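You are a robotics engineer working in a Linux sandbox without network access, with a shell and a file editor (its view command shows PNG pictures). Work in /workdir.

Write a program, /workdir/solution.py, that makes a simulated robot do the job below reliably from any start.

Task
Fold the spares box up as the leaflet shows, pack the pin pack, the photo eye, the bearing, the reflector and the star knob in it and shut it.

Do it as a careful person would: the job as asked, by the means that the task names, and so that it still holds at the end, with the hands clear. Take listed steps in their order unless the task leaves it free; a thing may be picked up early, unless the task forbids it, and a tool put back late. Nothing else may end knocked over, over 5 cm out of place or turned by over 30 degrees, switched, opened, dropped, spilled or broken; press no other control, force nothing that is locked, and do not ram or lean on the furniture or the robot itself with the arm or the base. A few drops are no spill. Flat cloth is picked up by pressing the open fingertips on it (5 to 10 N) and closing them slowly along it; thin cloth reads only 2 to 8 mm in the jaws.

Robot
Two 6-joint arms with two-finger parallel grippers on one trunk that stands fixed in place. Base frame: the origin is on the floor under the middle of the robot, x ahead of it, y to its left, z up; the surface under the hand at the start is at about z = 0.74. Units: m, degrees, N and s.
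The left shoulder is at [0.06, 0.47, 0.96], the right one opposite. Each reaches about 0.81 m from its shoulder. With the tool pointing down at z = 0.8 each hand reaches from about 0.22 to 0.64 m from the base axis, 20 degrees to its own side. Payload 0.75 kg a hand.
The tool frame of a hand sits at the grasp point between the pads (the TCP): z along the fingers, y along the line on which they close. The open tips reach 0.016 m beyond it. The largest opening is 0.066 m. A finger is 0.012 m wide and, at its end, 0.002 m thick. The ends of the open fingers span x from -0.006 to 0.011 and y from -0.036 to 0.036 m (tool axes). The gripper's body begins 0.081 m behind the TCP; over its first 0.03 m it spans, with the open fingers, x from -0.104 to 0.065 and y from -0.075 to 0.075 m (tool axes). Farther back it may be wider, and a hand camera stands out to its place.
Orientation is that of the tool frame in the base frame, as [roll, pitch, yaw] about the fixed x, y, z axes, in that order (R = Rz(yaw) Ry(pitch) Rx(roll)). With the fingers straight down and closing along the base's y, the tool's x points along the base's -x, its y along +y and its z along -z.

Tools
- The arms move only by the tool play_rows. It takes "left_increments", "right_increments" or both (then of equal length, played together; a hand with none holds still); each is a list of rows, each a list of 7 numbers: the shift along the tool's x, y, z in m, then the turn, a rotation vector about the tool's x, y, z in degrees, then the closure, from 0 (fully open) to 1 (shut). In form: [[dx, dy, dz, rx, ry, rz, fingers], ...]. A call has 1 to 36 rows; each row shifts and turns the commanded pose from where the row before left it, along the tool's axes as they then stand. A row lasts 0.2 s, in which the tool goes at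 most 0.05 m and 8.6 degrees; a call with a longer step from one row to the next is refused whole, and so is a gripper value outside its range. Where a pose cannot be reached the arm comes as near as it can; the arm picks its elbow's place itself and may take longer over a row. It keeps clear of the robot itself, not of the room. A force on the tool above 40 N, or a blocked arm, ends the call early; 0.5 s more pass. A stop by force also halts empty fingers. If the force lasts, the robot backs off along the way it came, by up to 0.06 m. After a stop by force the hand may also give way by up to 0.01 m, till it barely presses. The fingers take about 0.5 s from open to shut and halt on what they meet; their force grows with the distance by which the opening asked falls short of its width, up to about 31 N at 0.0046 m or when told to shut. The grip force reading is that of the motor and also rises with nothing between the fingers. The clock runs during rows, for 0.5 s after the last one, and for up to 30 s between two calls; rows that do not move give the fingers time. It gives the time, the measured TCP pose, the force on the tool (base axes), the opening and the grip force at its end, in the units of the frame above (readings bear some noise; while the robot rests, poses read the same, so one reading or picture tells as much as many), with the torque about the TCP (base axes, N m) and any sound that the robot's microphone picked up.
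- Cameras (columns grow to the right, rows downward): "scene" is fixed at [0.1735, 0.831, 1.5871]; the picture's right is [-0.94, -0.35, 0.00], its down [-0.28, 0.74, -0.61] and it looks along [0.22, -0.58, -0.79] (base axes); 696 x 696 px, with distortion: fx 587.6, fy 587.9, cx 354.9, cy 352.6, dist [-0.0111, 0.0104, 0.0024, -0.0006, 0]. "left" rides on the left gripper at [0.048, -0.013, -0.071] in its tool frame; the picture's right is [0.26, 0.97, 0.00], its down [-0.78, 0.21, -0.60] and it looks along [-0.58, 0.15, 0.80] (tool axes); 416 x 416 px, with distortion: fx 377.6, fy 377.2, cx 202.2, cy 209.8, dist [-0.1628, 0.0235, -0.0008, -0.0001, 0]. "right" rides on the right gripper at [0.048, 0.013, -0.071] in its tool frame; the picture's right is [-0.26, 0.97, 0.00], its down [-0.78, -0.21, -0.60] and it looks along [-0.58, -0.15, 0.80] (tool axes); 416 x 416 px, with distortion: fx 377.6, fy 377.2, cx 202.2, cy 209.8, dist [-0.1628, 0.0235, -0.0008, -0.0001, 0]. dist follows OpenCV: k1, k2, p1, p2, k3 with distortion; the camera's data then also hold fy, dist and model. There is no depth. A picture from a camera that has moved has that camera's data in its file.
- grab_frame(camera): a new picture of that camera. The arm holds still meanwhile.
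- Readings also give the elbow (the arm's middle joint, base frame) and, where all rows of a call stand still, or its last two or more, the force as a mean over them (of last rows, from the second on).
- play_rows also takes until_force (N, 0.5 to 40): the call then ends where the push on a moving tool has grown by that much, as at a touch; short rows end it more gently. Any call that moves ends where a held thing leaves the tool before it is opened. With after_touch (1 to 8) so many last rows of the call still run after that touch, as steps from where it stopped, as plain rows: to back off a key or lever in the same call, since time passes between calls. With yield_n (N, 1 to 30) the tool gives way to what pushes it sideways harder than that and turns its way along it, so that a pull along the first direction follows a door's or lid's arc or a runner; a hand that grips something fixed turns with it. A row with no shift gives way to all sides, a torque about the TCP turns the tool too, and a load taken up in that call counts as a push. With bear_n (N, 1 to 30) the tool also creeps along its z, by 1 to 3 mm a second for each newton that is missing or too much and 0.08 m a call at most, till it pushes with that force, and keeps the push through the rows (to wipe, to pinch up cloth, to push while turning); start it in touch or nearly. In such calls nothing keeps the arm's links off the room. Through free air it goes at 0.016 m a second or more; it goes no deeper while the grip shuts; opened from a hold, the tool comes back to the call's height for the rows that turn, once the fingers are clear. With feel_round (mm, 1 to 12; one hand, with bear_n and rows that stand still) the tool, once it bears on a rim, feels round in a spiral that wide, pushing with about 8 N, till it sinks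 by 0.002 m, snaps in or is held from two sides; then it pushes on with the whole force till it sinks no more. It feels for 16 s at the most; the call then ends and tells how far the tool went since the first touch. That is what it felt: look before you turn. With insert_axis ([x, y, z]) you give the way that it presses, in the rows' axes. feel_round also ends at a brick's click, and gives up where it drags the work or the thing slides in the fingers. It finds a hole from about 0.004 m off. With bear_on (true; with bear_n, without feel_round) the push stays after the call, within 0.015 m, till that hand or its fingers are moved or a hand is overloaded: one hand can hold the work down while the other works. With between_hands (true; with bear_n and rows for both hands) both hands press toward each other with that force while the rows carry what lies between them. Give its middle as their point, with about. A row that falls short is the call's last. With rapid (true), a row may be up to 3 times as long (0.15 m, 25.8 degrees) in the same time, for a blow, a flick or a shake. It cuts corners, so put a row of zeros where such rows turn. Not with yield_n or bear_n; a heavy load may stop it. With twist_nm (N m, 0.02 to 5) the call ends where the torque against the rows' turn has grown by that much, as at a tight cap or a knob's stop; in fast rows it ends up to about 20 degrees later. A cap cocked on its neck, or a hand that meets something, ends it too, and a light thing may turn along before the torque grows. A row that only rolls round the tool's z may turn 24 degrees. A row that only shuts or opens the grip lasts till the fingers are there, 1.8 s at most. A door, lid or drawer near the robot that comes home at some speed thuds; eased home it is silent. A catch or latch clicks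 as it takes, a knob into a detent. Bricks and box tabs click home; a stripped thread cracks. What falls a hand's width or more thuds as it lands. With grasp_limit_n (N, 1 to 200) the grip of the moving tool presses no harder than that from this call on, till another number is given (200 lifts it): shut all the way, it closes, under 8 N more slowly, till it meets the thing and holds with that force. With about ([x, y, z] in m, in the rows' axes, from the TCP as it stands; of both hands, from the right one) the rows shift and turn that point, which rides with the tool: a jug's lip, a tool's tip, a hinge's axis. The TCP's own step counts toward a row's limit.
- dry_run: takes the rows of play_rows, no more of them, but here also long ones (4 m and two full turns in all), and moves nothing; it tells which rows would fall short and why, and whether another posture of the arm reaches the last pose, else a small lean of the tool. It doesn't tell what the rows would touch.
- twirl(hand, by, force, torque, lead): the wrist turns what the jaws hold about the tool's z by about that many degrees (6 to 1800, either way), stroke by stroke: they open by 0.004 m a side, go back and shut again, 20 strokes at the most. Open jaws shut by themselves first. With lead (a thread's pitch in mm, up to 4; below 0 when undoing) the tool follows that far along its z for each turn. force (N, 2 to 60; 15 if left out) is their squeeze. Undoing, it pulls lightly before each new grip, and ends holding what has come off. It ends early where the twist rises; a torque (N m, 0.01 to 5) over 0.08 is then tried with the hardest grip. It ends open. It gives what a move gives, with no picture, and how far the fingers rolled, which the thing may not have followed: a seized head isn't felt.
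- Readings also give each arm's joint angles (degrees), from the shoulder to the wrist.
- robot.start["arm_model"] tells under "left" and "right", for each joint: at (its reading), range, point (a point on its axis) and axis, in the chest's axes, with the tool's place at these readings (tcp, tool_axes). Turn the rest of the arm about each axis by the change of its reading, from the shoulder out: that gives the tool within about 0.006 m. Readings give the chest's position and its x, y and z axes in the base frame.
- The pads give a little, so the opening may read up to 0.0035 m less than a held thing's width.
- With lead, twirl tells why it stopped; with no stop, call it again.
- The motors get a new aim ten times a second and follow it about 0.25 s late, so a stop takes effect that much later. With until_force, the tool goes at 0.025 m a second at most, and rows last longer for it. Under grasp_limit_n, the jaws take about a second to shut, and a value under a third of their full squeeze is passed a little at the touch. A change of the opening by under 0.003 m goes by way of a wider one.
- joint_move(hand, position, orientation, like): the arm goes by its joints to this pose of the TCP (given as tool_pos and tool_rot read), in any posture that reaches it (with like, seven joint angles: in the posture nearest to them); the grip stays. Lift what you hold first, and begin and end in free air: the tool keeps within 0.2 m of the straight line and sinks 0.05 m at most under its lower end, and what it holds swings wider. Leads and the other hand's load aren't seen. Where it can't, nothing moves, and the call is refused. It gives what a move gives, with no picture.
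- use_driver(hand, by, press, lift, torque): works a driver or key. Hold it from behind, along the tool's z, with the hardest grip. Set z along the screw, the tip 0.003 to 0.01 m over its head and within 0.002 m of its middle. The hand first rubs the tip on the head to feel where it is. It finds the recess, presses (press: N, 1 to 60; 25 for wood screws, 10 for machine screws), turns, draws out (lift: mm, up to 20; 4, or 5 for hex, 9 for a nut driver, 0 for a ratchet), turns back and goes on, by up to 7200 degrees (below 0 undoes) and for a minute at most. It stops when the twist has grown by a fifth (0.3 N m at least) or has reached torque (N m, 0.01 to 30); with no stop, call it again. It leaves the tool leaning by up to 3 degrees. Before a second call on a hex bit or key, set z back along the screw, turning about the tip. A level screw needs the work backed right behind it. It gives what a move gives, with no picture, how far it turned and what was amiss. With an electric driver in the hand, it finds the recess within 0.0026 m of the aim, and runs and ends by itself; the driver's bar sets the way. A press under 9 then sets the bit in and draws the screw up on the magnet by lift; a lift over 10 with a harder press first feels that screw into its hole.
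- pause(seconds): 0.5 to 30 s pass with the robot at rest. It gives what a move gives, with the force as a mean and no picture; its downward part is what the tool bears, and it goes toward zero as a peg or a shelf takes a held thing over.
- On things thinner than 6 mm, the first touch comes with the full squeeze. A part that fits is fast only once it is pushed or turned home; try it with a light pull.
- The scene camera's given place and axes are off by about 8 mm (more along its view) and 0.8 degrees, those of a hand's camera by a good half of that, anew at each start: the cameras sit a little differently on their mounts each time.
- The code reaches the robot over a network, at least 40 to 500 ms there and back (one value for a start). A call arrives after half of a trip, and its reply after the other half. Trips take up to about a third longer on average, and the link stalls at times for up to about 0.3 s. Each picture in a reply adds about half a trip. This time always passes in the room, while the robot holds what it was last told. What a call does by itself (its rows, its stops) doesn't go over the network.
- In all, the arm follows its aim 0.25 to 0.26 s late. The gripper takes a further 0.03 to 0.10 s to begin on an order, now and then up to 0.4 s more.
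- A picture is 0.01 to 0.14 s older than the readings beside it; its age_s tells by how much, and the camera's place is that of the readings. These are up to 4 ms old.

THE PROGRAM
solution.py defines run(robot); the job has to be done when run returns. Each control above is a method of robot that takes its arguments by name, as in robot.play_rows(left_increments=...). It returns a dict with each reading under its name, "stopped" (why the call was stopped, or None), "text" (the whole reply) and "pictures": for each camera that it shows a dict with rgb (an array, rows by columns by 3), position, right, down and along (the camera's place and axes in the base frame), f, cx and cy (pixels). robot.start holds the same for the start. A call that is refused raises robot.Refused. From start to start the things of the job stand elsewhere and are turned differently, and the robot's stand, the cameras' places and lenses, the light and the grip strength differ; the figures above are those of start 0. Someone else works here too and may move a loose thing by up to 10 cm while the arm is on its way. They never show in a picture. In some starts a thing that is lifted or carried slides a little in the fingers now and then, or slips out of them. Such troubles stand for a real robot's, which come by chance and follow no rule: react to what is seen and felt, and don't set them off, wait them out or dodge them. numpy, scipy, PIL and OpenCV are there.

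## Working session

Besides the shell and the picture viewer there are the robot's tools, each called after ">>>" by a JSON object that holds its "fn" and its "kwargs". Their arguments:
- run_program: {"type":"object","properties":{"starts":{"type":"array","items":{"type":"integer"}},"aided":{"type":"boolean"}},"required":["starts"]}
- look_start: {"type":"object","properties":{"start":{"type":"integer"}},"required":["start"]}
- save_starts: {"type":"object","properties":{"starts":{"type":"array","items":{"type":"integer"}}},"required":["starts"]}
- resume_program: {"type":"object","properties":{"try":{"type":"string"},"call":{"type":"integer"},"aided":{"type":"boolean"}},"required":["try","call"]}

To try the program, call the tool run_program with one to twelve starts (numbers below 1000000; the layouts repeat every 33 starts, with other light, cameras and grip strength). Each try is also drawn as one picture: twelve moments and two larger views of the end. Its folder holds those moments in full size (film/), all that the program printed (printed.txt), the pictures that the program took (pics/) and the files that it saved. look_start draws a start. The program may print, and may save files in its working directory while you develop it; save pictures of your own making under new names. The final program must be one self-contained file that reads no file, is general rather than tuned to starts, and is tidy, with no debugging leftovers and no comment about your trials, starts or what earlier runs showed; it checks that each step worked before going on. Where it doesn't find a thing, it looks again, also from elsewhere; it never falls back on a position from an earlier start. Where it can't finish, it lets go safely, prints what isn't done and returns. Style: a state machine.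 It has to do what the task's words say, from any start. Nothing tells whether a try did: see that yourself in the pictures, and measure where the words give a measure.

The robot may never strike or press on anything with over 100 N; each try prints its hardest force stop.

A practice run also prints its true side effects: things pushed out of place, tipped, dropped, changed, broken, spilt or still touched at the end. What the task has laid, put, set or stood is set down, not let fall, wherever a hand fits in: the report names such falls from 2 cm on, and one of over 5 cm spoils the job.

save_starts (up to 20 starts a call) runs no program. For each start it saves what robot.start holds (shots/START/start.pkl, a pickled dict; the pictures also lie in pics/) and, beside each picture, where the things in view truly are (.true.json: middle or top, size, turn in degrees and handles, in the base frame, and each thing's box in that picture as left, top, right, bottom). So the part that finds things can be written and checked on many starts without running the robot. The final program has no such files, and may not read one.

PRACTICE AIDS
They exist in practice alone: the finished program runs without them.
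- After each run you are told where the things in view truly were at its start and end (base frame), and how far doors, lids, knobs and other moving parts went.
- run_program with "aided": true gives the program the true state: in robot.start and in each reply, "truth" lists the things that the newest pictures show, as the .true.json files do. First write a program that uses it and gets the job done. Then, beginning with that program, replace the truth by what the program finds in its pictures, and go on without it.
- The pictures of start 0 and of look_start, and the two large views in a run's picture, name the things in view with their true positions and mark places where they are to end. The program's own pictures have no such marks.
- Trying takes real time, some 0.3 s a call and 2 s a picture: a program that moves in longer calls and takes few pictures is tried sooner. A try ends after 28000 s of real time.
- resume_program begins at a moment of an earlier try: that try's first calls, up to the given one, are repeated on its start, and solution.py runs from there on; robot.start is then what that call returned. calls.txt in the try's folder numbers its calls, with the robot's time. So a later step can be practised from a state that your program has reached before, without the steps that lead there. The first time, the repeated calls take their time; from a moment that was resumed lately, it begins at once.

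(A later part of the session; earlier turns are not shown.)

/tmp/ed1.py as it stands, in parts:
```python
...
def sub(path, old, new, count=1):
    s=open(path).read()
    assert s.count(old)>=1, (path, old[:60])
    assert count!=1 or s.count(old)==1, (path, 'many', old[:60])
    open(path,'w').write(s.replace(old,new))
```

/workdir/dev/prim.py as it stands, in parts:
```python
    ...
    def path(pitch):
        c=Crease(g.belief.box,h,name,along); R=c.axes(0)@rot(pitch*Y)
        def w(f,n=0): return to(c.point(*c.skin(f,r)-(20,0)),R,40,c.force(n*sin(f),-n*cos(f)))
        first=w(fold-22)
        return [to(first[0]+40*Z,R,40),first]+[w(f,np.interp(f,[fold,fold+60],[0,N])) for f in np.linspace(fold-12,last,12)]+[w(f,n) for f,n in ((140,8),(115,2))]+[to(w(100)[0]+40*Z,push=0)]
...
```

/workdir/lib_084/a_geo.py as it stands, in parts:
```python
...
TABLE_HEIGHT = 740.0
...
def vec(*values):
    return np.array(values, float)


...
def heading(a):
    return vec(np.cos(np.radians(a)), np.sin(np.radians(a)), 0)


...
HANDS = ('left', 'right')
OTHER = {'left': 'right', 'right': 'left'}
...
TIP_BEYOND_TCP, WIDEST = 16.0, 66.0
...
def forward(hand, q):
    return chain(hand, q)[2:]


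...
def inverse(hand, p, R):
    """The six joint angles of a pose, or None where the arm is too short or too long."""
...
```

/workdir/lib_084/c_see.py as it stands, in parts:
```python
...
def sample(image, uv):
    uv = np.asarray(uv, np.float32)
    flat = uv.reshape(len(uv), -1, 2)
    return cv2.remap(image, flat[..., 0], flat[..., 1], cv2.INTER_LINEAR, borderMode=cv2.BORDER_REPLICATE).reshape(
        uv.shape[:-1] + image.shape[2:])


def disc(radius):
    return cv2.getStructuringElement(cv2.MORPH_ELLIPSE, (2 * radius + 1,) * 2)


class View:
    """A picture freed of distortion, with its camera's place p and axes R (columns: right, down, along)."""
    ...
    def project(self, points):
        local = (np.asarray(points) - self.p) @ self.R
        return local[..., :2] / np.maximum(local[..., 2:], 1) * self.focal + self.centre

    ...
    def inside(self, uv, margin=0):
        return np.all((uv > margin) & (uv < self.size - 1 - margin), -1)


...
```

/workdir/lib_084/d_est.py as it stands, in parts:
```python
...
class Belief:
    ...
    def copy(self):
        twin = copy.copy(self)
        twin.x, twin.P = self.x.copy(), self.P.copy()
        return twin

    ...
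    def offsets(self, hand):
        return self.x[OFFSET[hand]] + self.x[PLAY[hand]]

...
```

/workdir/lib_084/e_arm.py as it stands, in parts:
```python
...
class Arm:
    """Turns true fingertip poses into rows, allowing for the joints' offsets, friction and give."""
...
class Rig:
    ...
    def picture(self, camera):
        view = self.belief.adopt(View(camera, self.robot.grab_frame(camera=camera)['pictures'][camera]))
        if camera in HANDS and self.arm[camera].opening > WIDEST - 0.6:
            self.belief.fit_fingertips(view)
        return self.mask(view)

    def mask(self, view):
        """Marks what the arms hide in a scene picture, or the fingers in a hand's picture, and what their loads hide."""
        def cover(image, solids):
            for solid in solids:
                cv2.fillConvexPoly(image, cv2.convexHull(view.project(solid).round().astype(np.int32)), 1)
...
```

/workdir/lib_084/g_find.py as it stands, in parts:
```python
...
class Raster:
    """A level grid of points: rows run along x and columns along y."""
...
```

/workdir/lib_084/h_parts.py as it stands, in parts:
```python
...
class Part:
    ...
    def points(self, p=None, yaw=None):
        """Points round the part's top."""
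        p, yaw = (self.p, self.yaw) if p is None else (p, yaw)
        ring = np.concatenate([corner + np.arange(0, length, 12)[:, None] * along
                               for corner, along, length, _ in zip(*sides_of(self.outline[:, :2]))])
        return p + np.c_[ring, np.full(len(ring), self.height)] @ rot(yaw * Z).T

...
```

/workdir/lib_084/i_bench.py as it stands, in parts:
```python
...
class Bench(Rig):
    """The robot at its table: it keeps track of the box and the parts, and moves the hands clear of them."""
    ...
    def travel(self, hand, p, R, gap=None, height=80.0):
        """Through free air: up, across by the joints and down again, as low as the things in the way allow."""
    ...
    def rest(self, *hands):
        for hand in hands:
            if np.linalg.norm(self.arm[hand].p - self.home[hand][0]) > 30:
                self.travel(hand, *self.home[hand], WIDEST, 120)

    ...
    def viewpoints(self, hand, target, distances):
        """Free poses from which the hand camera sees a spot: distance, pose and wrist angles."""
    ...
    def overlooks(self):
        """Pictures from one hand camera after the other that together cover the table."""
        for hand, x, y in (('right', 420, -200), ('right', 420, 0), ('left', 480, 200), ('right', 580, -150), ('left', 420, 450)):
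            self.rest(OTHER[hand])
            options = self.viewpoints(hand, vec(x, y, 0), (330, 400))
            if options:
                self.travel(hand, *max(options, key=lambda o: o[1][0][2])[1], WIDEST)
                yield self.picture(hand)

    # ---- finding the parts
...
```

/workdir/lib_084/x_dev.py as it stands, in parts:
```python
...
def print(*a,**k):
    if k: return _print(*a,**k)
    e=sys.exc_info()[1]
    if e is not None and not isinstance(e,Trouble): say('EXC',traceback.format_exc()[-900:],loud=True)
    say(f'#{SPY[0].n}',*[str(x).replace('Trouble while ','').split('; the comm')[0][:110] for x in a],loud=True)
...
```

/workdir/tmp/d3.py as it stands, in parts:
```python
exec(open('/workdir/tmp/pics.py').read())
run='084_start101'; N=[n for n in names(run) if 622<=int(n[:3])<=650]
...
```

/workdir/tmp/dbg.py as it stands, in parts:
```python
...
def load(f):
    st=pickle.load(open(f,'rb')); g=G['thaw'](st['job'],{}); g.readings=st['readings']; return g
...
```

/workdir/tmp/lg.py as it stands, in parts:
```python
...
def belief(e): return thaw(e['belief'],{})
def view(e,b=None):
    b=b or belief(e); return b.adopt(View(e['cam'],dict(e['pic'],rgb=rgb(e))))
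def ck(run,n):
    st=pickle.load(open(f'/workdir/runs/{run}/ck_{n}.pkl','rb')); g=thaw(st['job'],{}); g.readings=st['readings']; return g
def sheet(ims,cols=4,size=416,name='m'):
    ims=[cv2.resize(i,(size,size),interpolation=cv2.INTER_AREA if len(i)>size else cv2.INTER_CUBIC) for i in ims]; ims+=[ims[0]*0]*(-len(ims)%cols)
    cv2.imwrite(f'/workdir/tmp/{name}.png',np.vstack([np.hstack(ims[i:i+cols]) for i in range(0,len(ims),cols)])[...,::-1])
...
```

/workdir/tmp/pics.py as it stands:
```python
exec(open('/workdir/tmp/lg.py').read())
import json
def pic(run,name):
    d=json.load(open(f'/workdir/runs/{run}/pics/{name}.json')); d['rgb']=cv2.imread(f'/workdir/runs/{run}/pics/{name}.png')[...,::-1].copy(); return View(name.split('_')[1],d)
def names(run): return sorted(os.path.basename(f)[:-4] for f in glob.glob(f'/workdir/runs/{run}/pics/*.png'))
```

View /workdir/tmp/m.png

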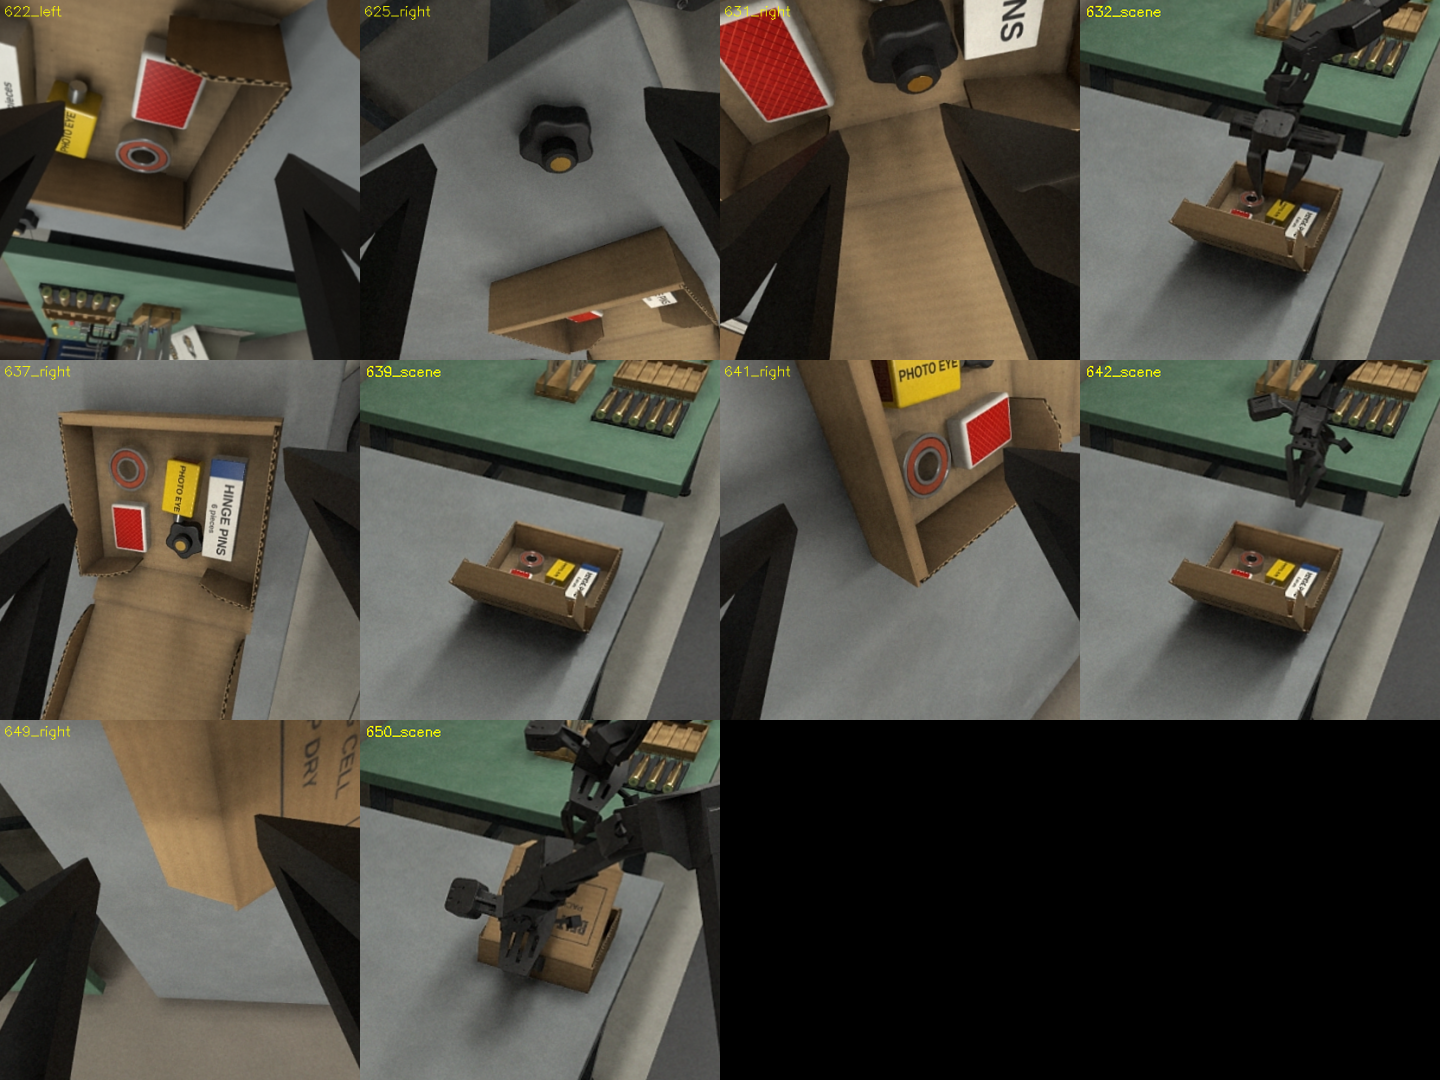

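```bash
cd /workdir; cat > tmp/slips.py <<'EOF'
exec(open('/workdir/tmp/lg.py').read())
for d in sorted(glob.glob('/workdir/runs/0[5-8]*/calls.pkl')):
    try: C=pickle.load(open(d,'rb'))
    except Exception as e: continue
    for c in C:
        s=c['r'].get('stopped') or ''
        if 'left the tool' in s and any(w in c['who'] for w in ('stow','take','shift','set_down','free_hand')):
            h='left' if 'left hand' in s else 'right'; r=c['r']
            print(d.split('/')[-2],c['n'],c['who'][1:],h,s[11:17],len(c['kw'][h+'_increments']),'z',round(r[h+'_tool_pos'][2]*1000-740-16),'xy',np.round(np.array(r[h+'_tool_pos'][:2])*1000-c['box'][0][:2]),'open',round(r[h+'_opening']*1000))
EOF
python tmp/slips.py; python - <<'EOF'
import json,glob,numpy as np
P=[]
for f in glob.glob('/workdir/shots/*/pics/*scene*.true.json'):
    d=json.load(open(f)); d=d if isinstance(d,list) else d.get('things',d)
    P+=[t['centre'][:2] for t in d if t['name'] in('pin pack','photo eye','bearing','reflector','star knob')]
P=np.array(P); print(len(P),P.min(0),P.max(0),np.percentile(P,[5,25,50,75,95],axis=0))
EOF
cat lib/b_box.py | head -60
```

```text
062_start21 176 ['travel', 'shift', 'shift_one'] right row 11 18 z 76 xy [ 134. -435.] open 13
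066_start49 557 ['take', 'g', 'stow'] right row 3  3 z 30 xy [  86. -366.] open 1
067_start37 148 ['take', 'g', 'shift'] right row 3  3 z 30 xy [  46. -312.] open 2
067_start46 518 ['take', 'g', 'stow'] right row 3  3 z 33 xy [  -9. -333.] open 0
067_start46 594 ['travel', 'stow', 'g'] right row 7  16 z 78 xy [121. -61.] open 0
067_start47 519 ['set_down', 'stow', 'g'] left row 5  5 z 18 xy [-10.  50.] open 12
082_start85 565 ['set_down', 'stow', 'g'] right row 5  5 z 24 xy [-50.   9.] open 0
199 [ 0.268 -0.308] [0.641 0.235] [[ 0.289  -0.239 ]
 [ 0.3535 -0.126 ]
 [ 0.437  -0.047 ]
 [ 0.5205  0.019 ]
 [ 0.5876  0.1135]]


# ---------------------------------------------------------------- the box

CARD = 3.0


def both_ways(half):
    """An outline from its half on the +x side."""
    return half + [(-x, y) for x, y in reversed(half)]


def box_panels():
    """Each panel of the flat blank: its parent, a point of its crease, the way out from the crease, its outline.

    The base is centred on the origin and +y points to the lid. Names end in + or - by their side of the x axis.
    """
    panels = {
        'base': (None, (0, 0), (0, 0), both_ways([(86.5, -79), (86.5, 79)])),
        'front': ('base', (0, -79), (0, -1), both_ways([(87.2, -126.3), (87.2, -84), (86, -79)])),
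        'top': ('front', (0, -124), (0, -1), both_ways([(83.3, -131), (83.3, -124)])),
        'inner': ('top', (0, -131), (0, -1), both_ways([(80.2, -175), (83.5, -131)])),
        'back': ('base', (0, 79), (0, 1), both_ways([(85.7, 79), (85.7, 124)])),
        'lid': ('back', (0, 124), (0, 1), both_ways([(82.5, 124), (82.5, 272.5)])),
        'flap': ('lid', (0, 272.5), (0, 1), both_ways([(77, 272.5), (65.5, 310)])),
    }
    paired = {
        'side': ('base', (86.5, 0), (1, 0), [(86.5, -76), (131.5, -76), (131.5, 76), (86.5, 76)]),
        'front ear': ('side', (109, -76), (0, -1), [(88.5, -136), (119.5, -136), (129.5, -115), (129.5, -76), (88.5, -76)]),
        'back ear': ('side', (109, 76), (0, 1), [(88.5, 76), (129.5, 76), (129.5, 109), (119, 129), (88.5, 129)]),
        'wing': ('lid', (82.5, 200), (1, 0), [(82.5, 130), (94, 135), (103, 145), (119, 172), (119, 252), (82.5, 267)]),
    }
    for sign, mark in ((1, '+'), (-1, '-')):
        for name, (parent, at, out, outline) in paired.items():
            panels[name + mark] = (parent + mark if parent in paired else parent, (sign * at[0], at[1]),
                                   (sign * out[0], out[1]), [(sign * x, y) for x, y in outline][::sign])
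    return panels


PANELS = box_panels()
NAMES = list(PANELS)
CREASES = NAMES[1:]


def carried_by(name):
    """The creases between the base and a panel."""
    return [] if name == 'base' else [name] + carried_by(PANELS[name][0])


class Box:
    """Where the box stands (p: the middle of the base's underside, R: its axes) and how far each crease is folded."""

    def __init__(self, p, R, fold=None):
        self.p, self.R = np.array(p, float), np.array(R, float)
        self.fold = {**dict.fromkeys(CREASES, 0.0), **(fold or {})}

    def but(self, fold=None):
        return Box(self.p, self.R, {**self.fold, **(fold or {})})

    @property
```

```bash
cd /workdir; cat tmp/fall; ls tmp/*.py | tr '\n' ' '; cat tmp/fake.py 2>/dev/null | head -120; cat mk
```

```text
#!/bin/bash
cd /workdir; L=${@:-$(seq 0 32)}; echo $L | tr ' ' '\n' | OMP_NUM_THREADS=1 OPENBLAS_NUM_THREADS=1 xargs -P2 -n3 python tmp/fake.py 2>&1 | sort -n | cut -c1-260
tmp/calls.py tmp/crops.py tmp/d1.py tmp/d2.py tmp/d3.py tmp/dbg.py tmp/fake.py tmp/final.py tmp/final_084.py tmp/flaps.py tmp/flat.py tmp/folds.py tmp/fresh.py tmp/geo.py tmp/grips.py tmp/h1.py tmp/h2.py tmp/h3.py tmp/h4.py tmp/h5.py tmp/h6.py tmp/hues.py tmp/id.py tmp/id2.py tmp/id3.py tmp/id4.py tmp/knack.py tmp/lay.py tmp/ld.py tmp/lg.py tmp/mk_spots.py tmp/mont.py tmp/mount.py tmp/ov.py tmp/pc.py tmp/pics.py tmp/pinz.py tmp/plan.py tmp/q2.py tmp/q3.py tmp/rect.py tmp/relook.py tmp/show.py tmp/sides.py tmp/slips.py tmp/stops.py tmp/survey.py tmp/t2.py tmp/t3.py tmp/t4.py tmp/t_base.py tmp/t_course.py tmp/t_ear.py tmp/t_ear2.py tmp/t_find.py tmp/t_find2.py tmp/t_knob.py tmp/t_parts.py tmp/t_spot.py tmp/t_spots.py tmp/t_stock.py tmp/t_stock2.py tmp/t_stray.py tmp/t_tab.py tmp/t_tips.py tmp/templ.py tmp/tips.py tmp/tips2.py tmp/top.py tmp/tucks.py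 """dry run of solution.py with an ideal robot and ideal perception. usage: fake.py START..."""
import pickle,sys,copy,numpy as np,json,os,time
from scipy.spatial.transform import Rotation as Ro
class Fake:
    class Refused(Exception): pass
    def __init__(s,n):
        s.start=pickle.load(open(f'/workdir/shots/{n}/start.pkl','rb')); s.r={k:v for k,v in s.start.items() if k not in('pictures','arm_model')}
        s.truth={t['name']:t for t in json.load(open(f'/workdir/shots/{n}/pics/000_scene.true.json'))['things']}; s.rows=0; s.pics=0; s.min={'left':2,'right':2}; s.worst=99
        s.seat={}
        for h in('left','right'):
            R=s.R(h); P=s.start['pictures'][h]; s.seat[h]={k:R.T@(np.array(P[k])-(np.array(s.r[h+'_tool_pos']) if k=='position' else 0)) for k in('position','right','down','along')}
    def R(s,h): return Ro.from_euler('xyz',s.r[h+'_tool_rot'],degrees=True).as_matrix()
    def out(s): return dict(s.r,stopped=None,text='',pictures={})
    def play_rows(s,**kw):
        for h in('left','right'):
            for row in kw.get(h+'_increments',[]):
                assert np.all(np.isfinite(row))
                R=s.R(h); s.r[h+'_tool_pos']=list(np.array(s.r[h+'_tool_pos'])+R@row[:3]); s.r[h+'_tool_rot']=list(Ro.from_matrix(R@Ro.from_rotvec(row[3:6],degrees=True).as_matrix()).as_euler('xyz',degrees=True)); s.r[h+'_opening']=max(s.min[h]/1000,0.066*(1-row[6])); s.rows+=1; s.r['time']+=0.2
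            if h+'_increments' in kw:
                a=G['SPY'][0].job.arm[h]; p,R=G['forward'](h,a.goal); s.r[h+'_tool_pos']=G['to_metres'](p-16*R[:,2]); s.r[h+'_tool_rot']=list(Ro.from_matrix(R).as_euler('xyz',degrees=True))
        s.r['left_wrist_torque']=s.r['right_wrist_torque']=[0,0,0]; s.r['left_finger_force']=s.r['right_finger_force']=10
        return s.out()
    def pause(s,**kw): return s.out()
    def grab_frame(s,camera):
        P=dict(s.start['pictures'][camera]); s.pics+=1; P['rgb']=P['rgb'][:8,:8]
        if camera!='scene':
            R=s.R(camera)
            for k,v in s.seat[camera].items(): P[k]=list(R@v+(np.array(s.r[camera+'_tool_pos']) if k=='position' else 0))
        return dict(s.out(),pictures={camera:P})
if __name__=='__main__':
    os.makedirs('/tmp/f',exist_ok=True); os.chdir('/tmp/f'); G={}; exec(compile(open('/workdir/solution.py').read(),'solution.py','exec'),G)
    def fit(s,v,w=0): s.matched=np.full(15,100); s.missed=np.zeros(15,int); s.merit=0; return s
    G['Belief'].fit=fit; G['Belief'].fit_fingertips=lambda s,v:True; G['Belief'].take_in=lambda *a:None; G['search_box']=lambda v,b,y:[b]; G['Bench'].spot=lambda s,p,v,r,l=0:True
    J=G['Job']; fm=G['from_metres']
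    def stock(g):
        if g.box_found: return
        t=f.truth['spares box']; g.belief.expect_box(fm(t['centre']),t['yaw']); g.box_found=True
        if n in (0,5,14):
            g.table.right={0:-310,5:-338,14:-216}[n]
            if n: T=g.table; T.front=np.array([(620 if n==5 else 720,y,0) for y in (range(-30,480,16) if n==5 else range(270,750,16))],float); T.leaflet=np.concatenate([T.front+(0.3*z,0,z) for z in range(0,330,25)])
        for p in g.parts:
            t=f.truth.get(p.name,{'centre':[.33,-.2,0],'yaw':0}); p.p=fm(t['centre'])*(1,1,0); p.yaw=t['yaw']
        if JIT:
            global rng; rng=np.random.default_rng(JIT*100+n); g.belief.expect_box(g.box.p+rng.normal(0,10,3),g.box.yaw+rng.normal(0,4)); hull=G['hull_of'](G['box_cloud'](g.box))
            for p in g.parts:
                for _ in range(50):
                    q=p.p+rng.normal(0,25,3)*(1,1,0); yw=p.yaw+rng.normal(0,15); pts=p.points(q,yw); ob=g.obstacles(box=False,without=p)
                    if g.table.margin(pts).min()>20 and G['outside'](hull,pts).min()>15 and np.linalg.norm(ob[:,None,:2]-pts[:,:2],axis=2).min()>30 and np.linalg.norm(q[:2]-(60,-470))<max(650,np.linalg.norm(p.p[:2]-(60,-470))): p.p,p.yaw=q,yw; break
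    JIT=int(os.environ.get('JIT',0))
    J.take_stock=stock
    take=J.take
    def take2(g,part,gr): f.min[gr.hand]=part.width; return take(g,part,gr)
    J.take=take2; sd=J.set_down
    def sd2(g,h,*a): sd(g,h,*a); f.min[h]=2; G['say']('   down',a[0])
    J.set_down=sd2; roll=J.roll; J.roll=lambda g:(roll(g),setattr(g,'clicks',2))
    G['MOST_TROUBLES']=5; G['ASSIST']=False
    for n in map(int,sys.argv[1:]):
        os.system(f'rm -rf /tmp/f/{n}; mkdir -p /tmp/f/{n}'); os.chdir(f'/tmp/f/{n}')
        f=Fake(n); G['LOG']=open(f'/tmp/f/log{n}.txt','w'); out=[]; G['_print']=lambda *a,**k:print(*a,**k) if k else out.append(' '.join(map(str,a)))
        G['run'](f); L=open(f'/tmp/f/log{n}.txt').read()
        print(n,'rows',f.rows,'pics',f.pics,'shifts',L.count(' take ')-L.count(' stow '),'carry',L.count(' carry '),'drag',L.count(' drag '),' | '.join(dict.fromkeys(o.split(' ',1)[1][:400] if 'END' not in o else o.split('real')[0] for o in out if 'folded, packed' not in o and 'Not done' not in o)),flush=True)
#!/bin/bash
# mk [-s STOPSTATE] [-r NNN_startS/ck_N] [-e dev/eX.py] | mk final
cd /workdir
if [ "$1" = final ]; then cat lib/[a-w]_*.py > solution.py; python -c "import ast;ast.parse(open('solution.py').read())"; exit; fi
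S=None; R=; E=/dev/null
while getopts "s:r:e:" o; do case $o in s) S="'$OPTARG'";; r) R=$OPTARG;; e) E=$OPTARG;; esac; done
cat lib/[a-w]_*.py lib/x_dev.py $E > solution.py; echo "STOP=$S" >> solution.py
if [ -n "$R" ]; then echo "RESUME='$(for r in ${R//,/ }; do base64 -w0 runs/$r.pkl; echo -n ' '; done)'" >> solution.py; else echo "RESUME=None" >> solution.py; fi
python -c "import ast;ast.parse(open('solution.py').read())"
```

```bash
cd /workdir; ls runs/082_start53/ | head -20 | tr '\n' ' '; ls runs/083_start0 | tr '\n' ' '; cat > tmp/cover.py <<'EOF'
exec(open('/workdir/tmp/pics.py').read())
def setarm(g,h,p,R):
    q=inverse(h,p,R)-g.belief.offsets(h); pp,RR=forward(h,q)
    from scipy.spatial.transform import Rotation as Ro
    g.readings=dict(g.readings); g.readings[h+'_tool_pos']=list((pp-TIP_BEYOND_TCP*RR[:,2]+TABLE_HEIGHT*Z)/1000); g.readings[h+'_tool_rot']=list(Ro.from_matrix(RR).as_euler('xyz',degrees=True)); g.readings[h+'_opening']=0.066
def handview(g,h,p,R):
    setarm(g,h,p,R); at,axes=g.belief.seat[h]
    v=View(h,dict(rgb=np.full((416,416,3),128,np.uint8),f=377.6,cx=202.2,cy=209.8,right=[1,0,0],down=[0,1,0],along=[0,0,1],position=[0,0,0])); v.p,v.R=p+R@at,R@axes
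    return g.mask(v)
if __name__=='__main__':
    run=sys.argv[1]; n=sorted(int(os.path.basename(f)[3:-4]) for f in glob.glob(f'/workdir/runs/{run}/ck_*.pkl'))[4]; g=ck(run,n); print(g.state,n)
    A=Raster((250,-330),(660,560),10); ims=[]
    for stuck in range(6):
        g.stuck=stuck; count=np.zeros(A.points.shape[:2]); poses=[]
        g.rest=lambda *h:[setarm(g,x,*g.home[x]) for x in h]
        g.travel=lambda h,p,R,*a:poses.append((h,p,R))
        g.picture=lambda c:handview(g,*poses[-1]) if c!='scene' else None
        for v in g.overlooks():
            if v is None: continue
            uv=v.project(A.points); cov=cv2.dilate(v.arms,disc(8)); count+=v.inside(uv,30)&(sample(cov,uv)<0.5)
            if stuck==0 and len(ims)<1: print('mask at 359,313:',cov[313,359],v.arms[313,359],' at 385,298:',cov[298,385])
        print(stuck,len(poses),'covered',(count>0).mean().round(2),'y<240:',(count[:,:57]>0).mean().round(2))
        ims.append(cv2.resize(np.repeat((np.minimum(count,3)*80).astype(np.uint8)[::-1,::-1,None],3,2),None,fx=5,fy=5,interpolation=0))
    cv2.imwrite('/workdir/tmp/m.png',np.vstack([np.hstack([np.pad(i,((3,3),(3,3),(0,0)),constant_values=255) for i in ims[k:k+2]]) for k in (0,2,4)]))
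EOF
python tmp/cover.py 082_start53
```

```text
calls.pkl calls.txt ck_0.pkl ck_10.pkl ck_101.pkl ck_118.pkl ck_133.pkl ck_143.pkl ck_153.pkl ck_162.pkl ck_173.pkl ck_185.pkl ck_19.pkl ck_196.pkl ck_207.pkl ck_218.pkl ck_227.pkl ck_242.pkl ck_252.pkl ck_253.pkl calls.pkl calls.txt ck_0.pkl ck_10.pkl ck_18.pkl ck_27.pkl ck_3.pkl ck_4.pkl ck_5.pkl film film.png log.pkl log.txt pics printed.txt solution.py fold_sides 36
mask at 359,313: 1.0 1.0  at 385,298: 1.0
mask at 359,313: 1.0 1.0  at 385,298: 1.0
mask at 359,313: 1.0 1.0  at 385,298: 1.0
mask at 359,313: 1.0 1.0  at 385,298: 1.0
mask at 359,313: 1.0 1.0  at 385,298: 1.0
0 5 covered 0.91 y<240: 0.92
1 5 covered 0.91 y<240: 0.92
2 5 covered 0.91 y<240: 0.92
3 5 covered 0.91 y<240: 0.92
4 5 covered 0.91 y<240: 0.92
5 5 covered 0.91 y<240: 0.92
```

```bash
cd /workdir; cp tmp/m.png tmp/cov0.png; cat > tmp/d4.py <<'EOF'
exec(open('/workdir/tmp/cover.py').read().split("if __name__")[0])
L=log('082_start53'); ims=[]
for cam in ('right','left'):
    e=[e for e in L if e['cam']==cam and e['last'][cam+'_opening']>0.065][3]
    g=Bench.__new__(Bench); g.belief=belief(e); g.readings=e['last']; g.arm={h:Arm(g,h) for h in HANDS}; v=g.mask(view(e,g.belief))
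    im=v.rgb.copy(); im[cv2.morphologyEx(v.arms,cv2.MORPH_GRADIENT,disc(1))>0]=(0,255,0); im[cv2.morphologyEx(cv2.dilate(v.arms,disc(8)),cv2.MORPH_GRADIENT,disc(1))>0]=(255,0,0); ims.append(im)
ims.append(cv2.imread('/workdir/tmp/cov0.png')[:215,:455])
sheet(ims,cols=3)
EOF
python tmp/d4.py
```

```text
(no output)
```

View /workdir/tmp/m.png

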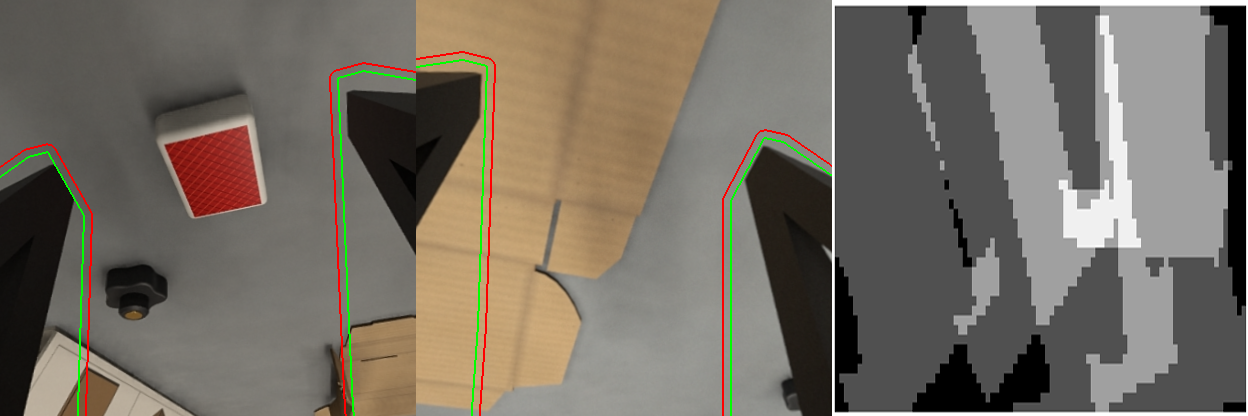

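```bash
cd /workdir; cat /tmp/ed1.py; cat > /tmp/e85.py <<'EOF'
exec(open('/tmp/ed1.py').read())
sub('lib/i_bench.py','''        """Pictures from one hand camera after the other that together cover the table."""
        for hand, x, y in (('right', 420, -200), ('right', 420, 0), ('left', 480, 200), ('right', 580, -150), ('left', 420, 450)):
            self.rest(OTHER[hand])
            options = self.viewpoints(hand, vec(x, y, 0), (330, 400))
            if options:
                self.travel(hand, *max(options, key=lambda o: o[1][0][2])[1], WIDEST)
                yield self.picture(hand)
''','''        """Pictures from one hand camera after the other that together cover the table; after each trouble, from other places.

        The scene camera looks too, as an arm that has moved no longer hides the same patch from it.
        """
        aside = 60 * heading(140 * self.stuck) * (self.stuck > 0)
        for hand, x, y in (('right', 300, -50), ('right', 420, -200), ('right', 440, 0), ('left', 480, 200), ('right', 580, -150),
                           ('left', 330, 170), ('left', 420, 450)):
            self.rest(OTHER[hand])
            options = self.viewpoints(hand, vec(x, y, 0) + aside, (330, 400))
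            if options:
                self.travel(hand, *max(options, key=lambda o: o[1][0][2])[1], WIDEST)
                yield self.picture(hand)
                if hand == 'left':
                    yield self.picture('scene')
''')
EOF
python /tmp/e85.py; python tmp/cover.py 082_start53 | grep -v mask
```

```text
import re
def sub(path, old, new, count=1):
    s=open(path).read()
    assert s.count(old)>=1, (path, old[:60])
    assert count!=1 or s.count(old)==1, (path, 'many', old[:60])
    open(path,'w').write(s.replace(old,new))
fold_sides 36
0 7 covered 0.94 y<240: 0.95
1 7 covered 0.82 y<240: 0.87
2 7 covered 0.91 y<240: 1.0
3 7 covered 0.84 y<240: 0.86
4 7 covered 0.83 y<240: 0.91
5 7 covered 0.9 y<240: 0.97
```

View /workdir/tmp/m.png

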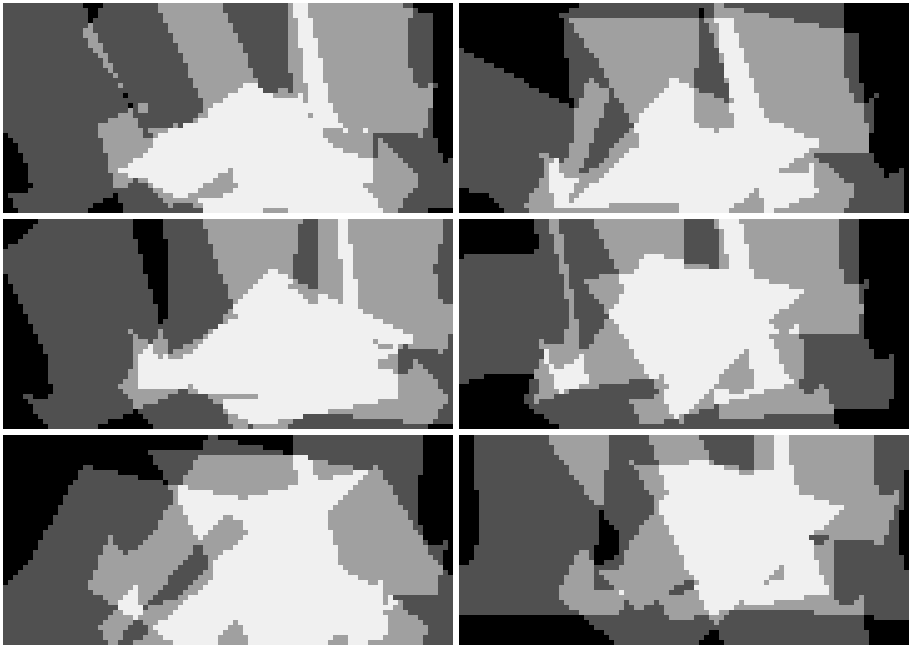

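```bash
cd /workdir; sed -n 95,159p lib/a_geo.py; grep -h "stow\|take\|askew" runs/08[0-2]_*/log.txt | awk '{print $2,$3,$4}' | sort | uniq -c | sort -rn | head -14
```

```text
def jacobian(hand, q):
    """Shift of the tips (mm) and turn of the hand (degrees) for one degree of each joint."""
    points, axes, p, _ = chain(hand, q)
    return np.radians(np.cross(axes, p - points)).T, axes.T


def inverse(hand, p, R):
    """The six joint angles of a pose, or None where the arm is too short or too long."""
    m = MIRROR[hand]
    w = p - HAND_LENGTH * R[:, 2] - SHOULDER[hand]
    d = np.linalg.norm(w)
    if not 10 < d < UPPER_ARM + FOREARM - 0.1:
        return None
    slope = np.degrees(np.arccos(w[2] / d))
    a = slope - np.degrees(np.arccos((UPPER_ARM ** 2 + d * d - FOREARM ** 2) / (2 * UPPER_ARM * d)))
    b = slope + np.degrees(np.arccos((FOREARM ** 2 + d * d - UPPER_ARM ** 2) / (2 * FOREARM * d)))
    M = (rot(bearing(w) * Z) @ rot(b * Y)).T @ R
    return vec(m * bearing(w), a - BEND, b - a + BEND, m * bearing(M[:, 2]),
               np.degrees(np.arccos(np.clip(M[2, 2], -1, 1))), m * bearing([-M[2, 0], M[2, 1]]))


def room(hand, p, R):
    """How many degrees a pose leaves before the nearest joint limit or straight joint (below 0: out of reach)."""
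    q = inverse(hand, p, R)
    if q is None:
        return -10 - abs(np.linalg.norm(p - HAND_LENGTH * R[:, 2] - SHOULDER[hand]) - UPPER_ARM - FOREARM)
    return min((q - vec(-175, -104, 20, -175, 6, -175)).min(), (vec(175, 70, 178, 175, 126, 175) - q).min())


def stoop(hand, p, R):
    """A margin for how far the upper arm can still sink from a reachable pose; it may stall a little short of its limit."""
    return 2 * (66 - inverse(hand, p, R)[1])


BODY_FRONT, BODY_TOP, PLATFORM_EDGE, LINK_RADIUS = 177.0, 185.0, 157.0, 35.0
CORNERS = np.array(list(product((0, 1), repeat=3)))


def hand_blocks(gap):
    """Blocks (lowest and highest corner, in tool axes from the fingertips) that hold the fingers, gripper and camera."""
    half = gap / 2
    return np.array([((-6, -half - 8, -14), (11, half + 8, 0)), ((-8, -half - 19, -40), (11, half + 19, -14)),
                     ((-12, -0.6 * half - 30, -97), (12, 0.6 * half + 30, -40)), ((-25, -75, -135), (25, 75, -97)),
                     ((-104, -27, -150), (-25, 27, -100)), ((25, -32, -110), (65, 32, -73)), ((-35, -35, -230), (35, 35, -135))])


def block_corners(blocks, p, R):
    return p + (blocks[:, :1] + CORNERS * (blocks[:, 1:] - blocks[:, :1])) @ R.T


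def distance_to_line(points, start, end):
    way = end - start
    along = np.clip((points - start) @ way / (way @ way), 0, 1)
    return np.linalg.norm(points - start - along[..., None] * way, axis=-1)


def clearance(hand, p, R, blocks, cloud):
    """How far a reachable pose keeps hand and forearm from a cloud of points, the robot's body and the table."""
    corners = block_corners(blocks, p, R)
    body = np.maximum(corners[..., 0] - BODY_FRONT, corners[..., 2] - BODY_TOP).min()
    local = ((cloud - p) @ R)[:, None]
    things = np.linalg.norm(np.maximum(0, np.maximum(blocks[:, 0] - local, local - blocks[:, 1])), axis=2).min()
    elbow, wrist = chain(hand, inverse(hand, p, R))[0][2:4]
    return min(body, corners[3:7, :, 2].min(), things - 3, distance_to_line(cloud, elbow, wrist).min() - LINK_RADIUS)
     27 take pin pack
     22 take star knob
     22 take photo eye
     14 stow pin pack
     12 take reflector [
     12 take bearing [
     12 stow star knob
     12 stow photo eye
     11 stow reflector [
     10 stow bearing [
      1 take reflector [694.9
      1 take reflector [598.
      1 take reflector [580.5
      1 take reflector [562.1
```

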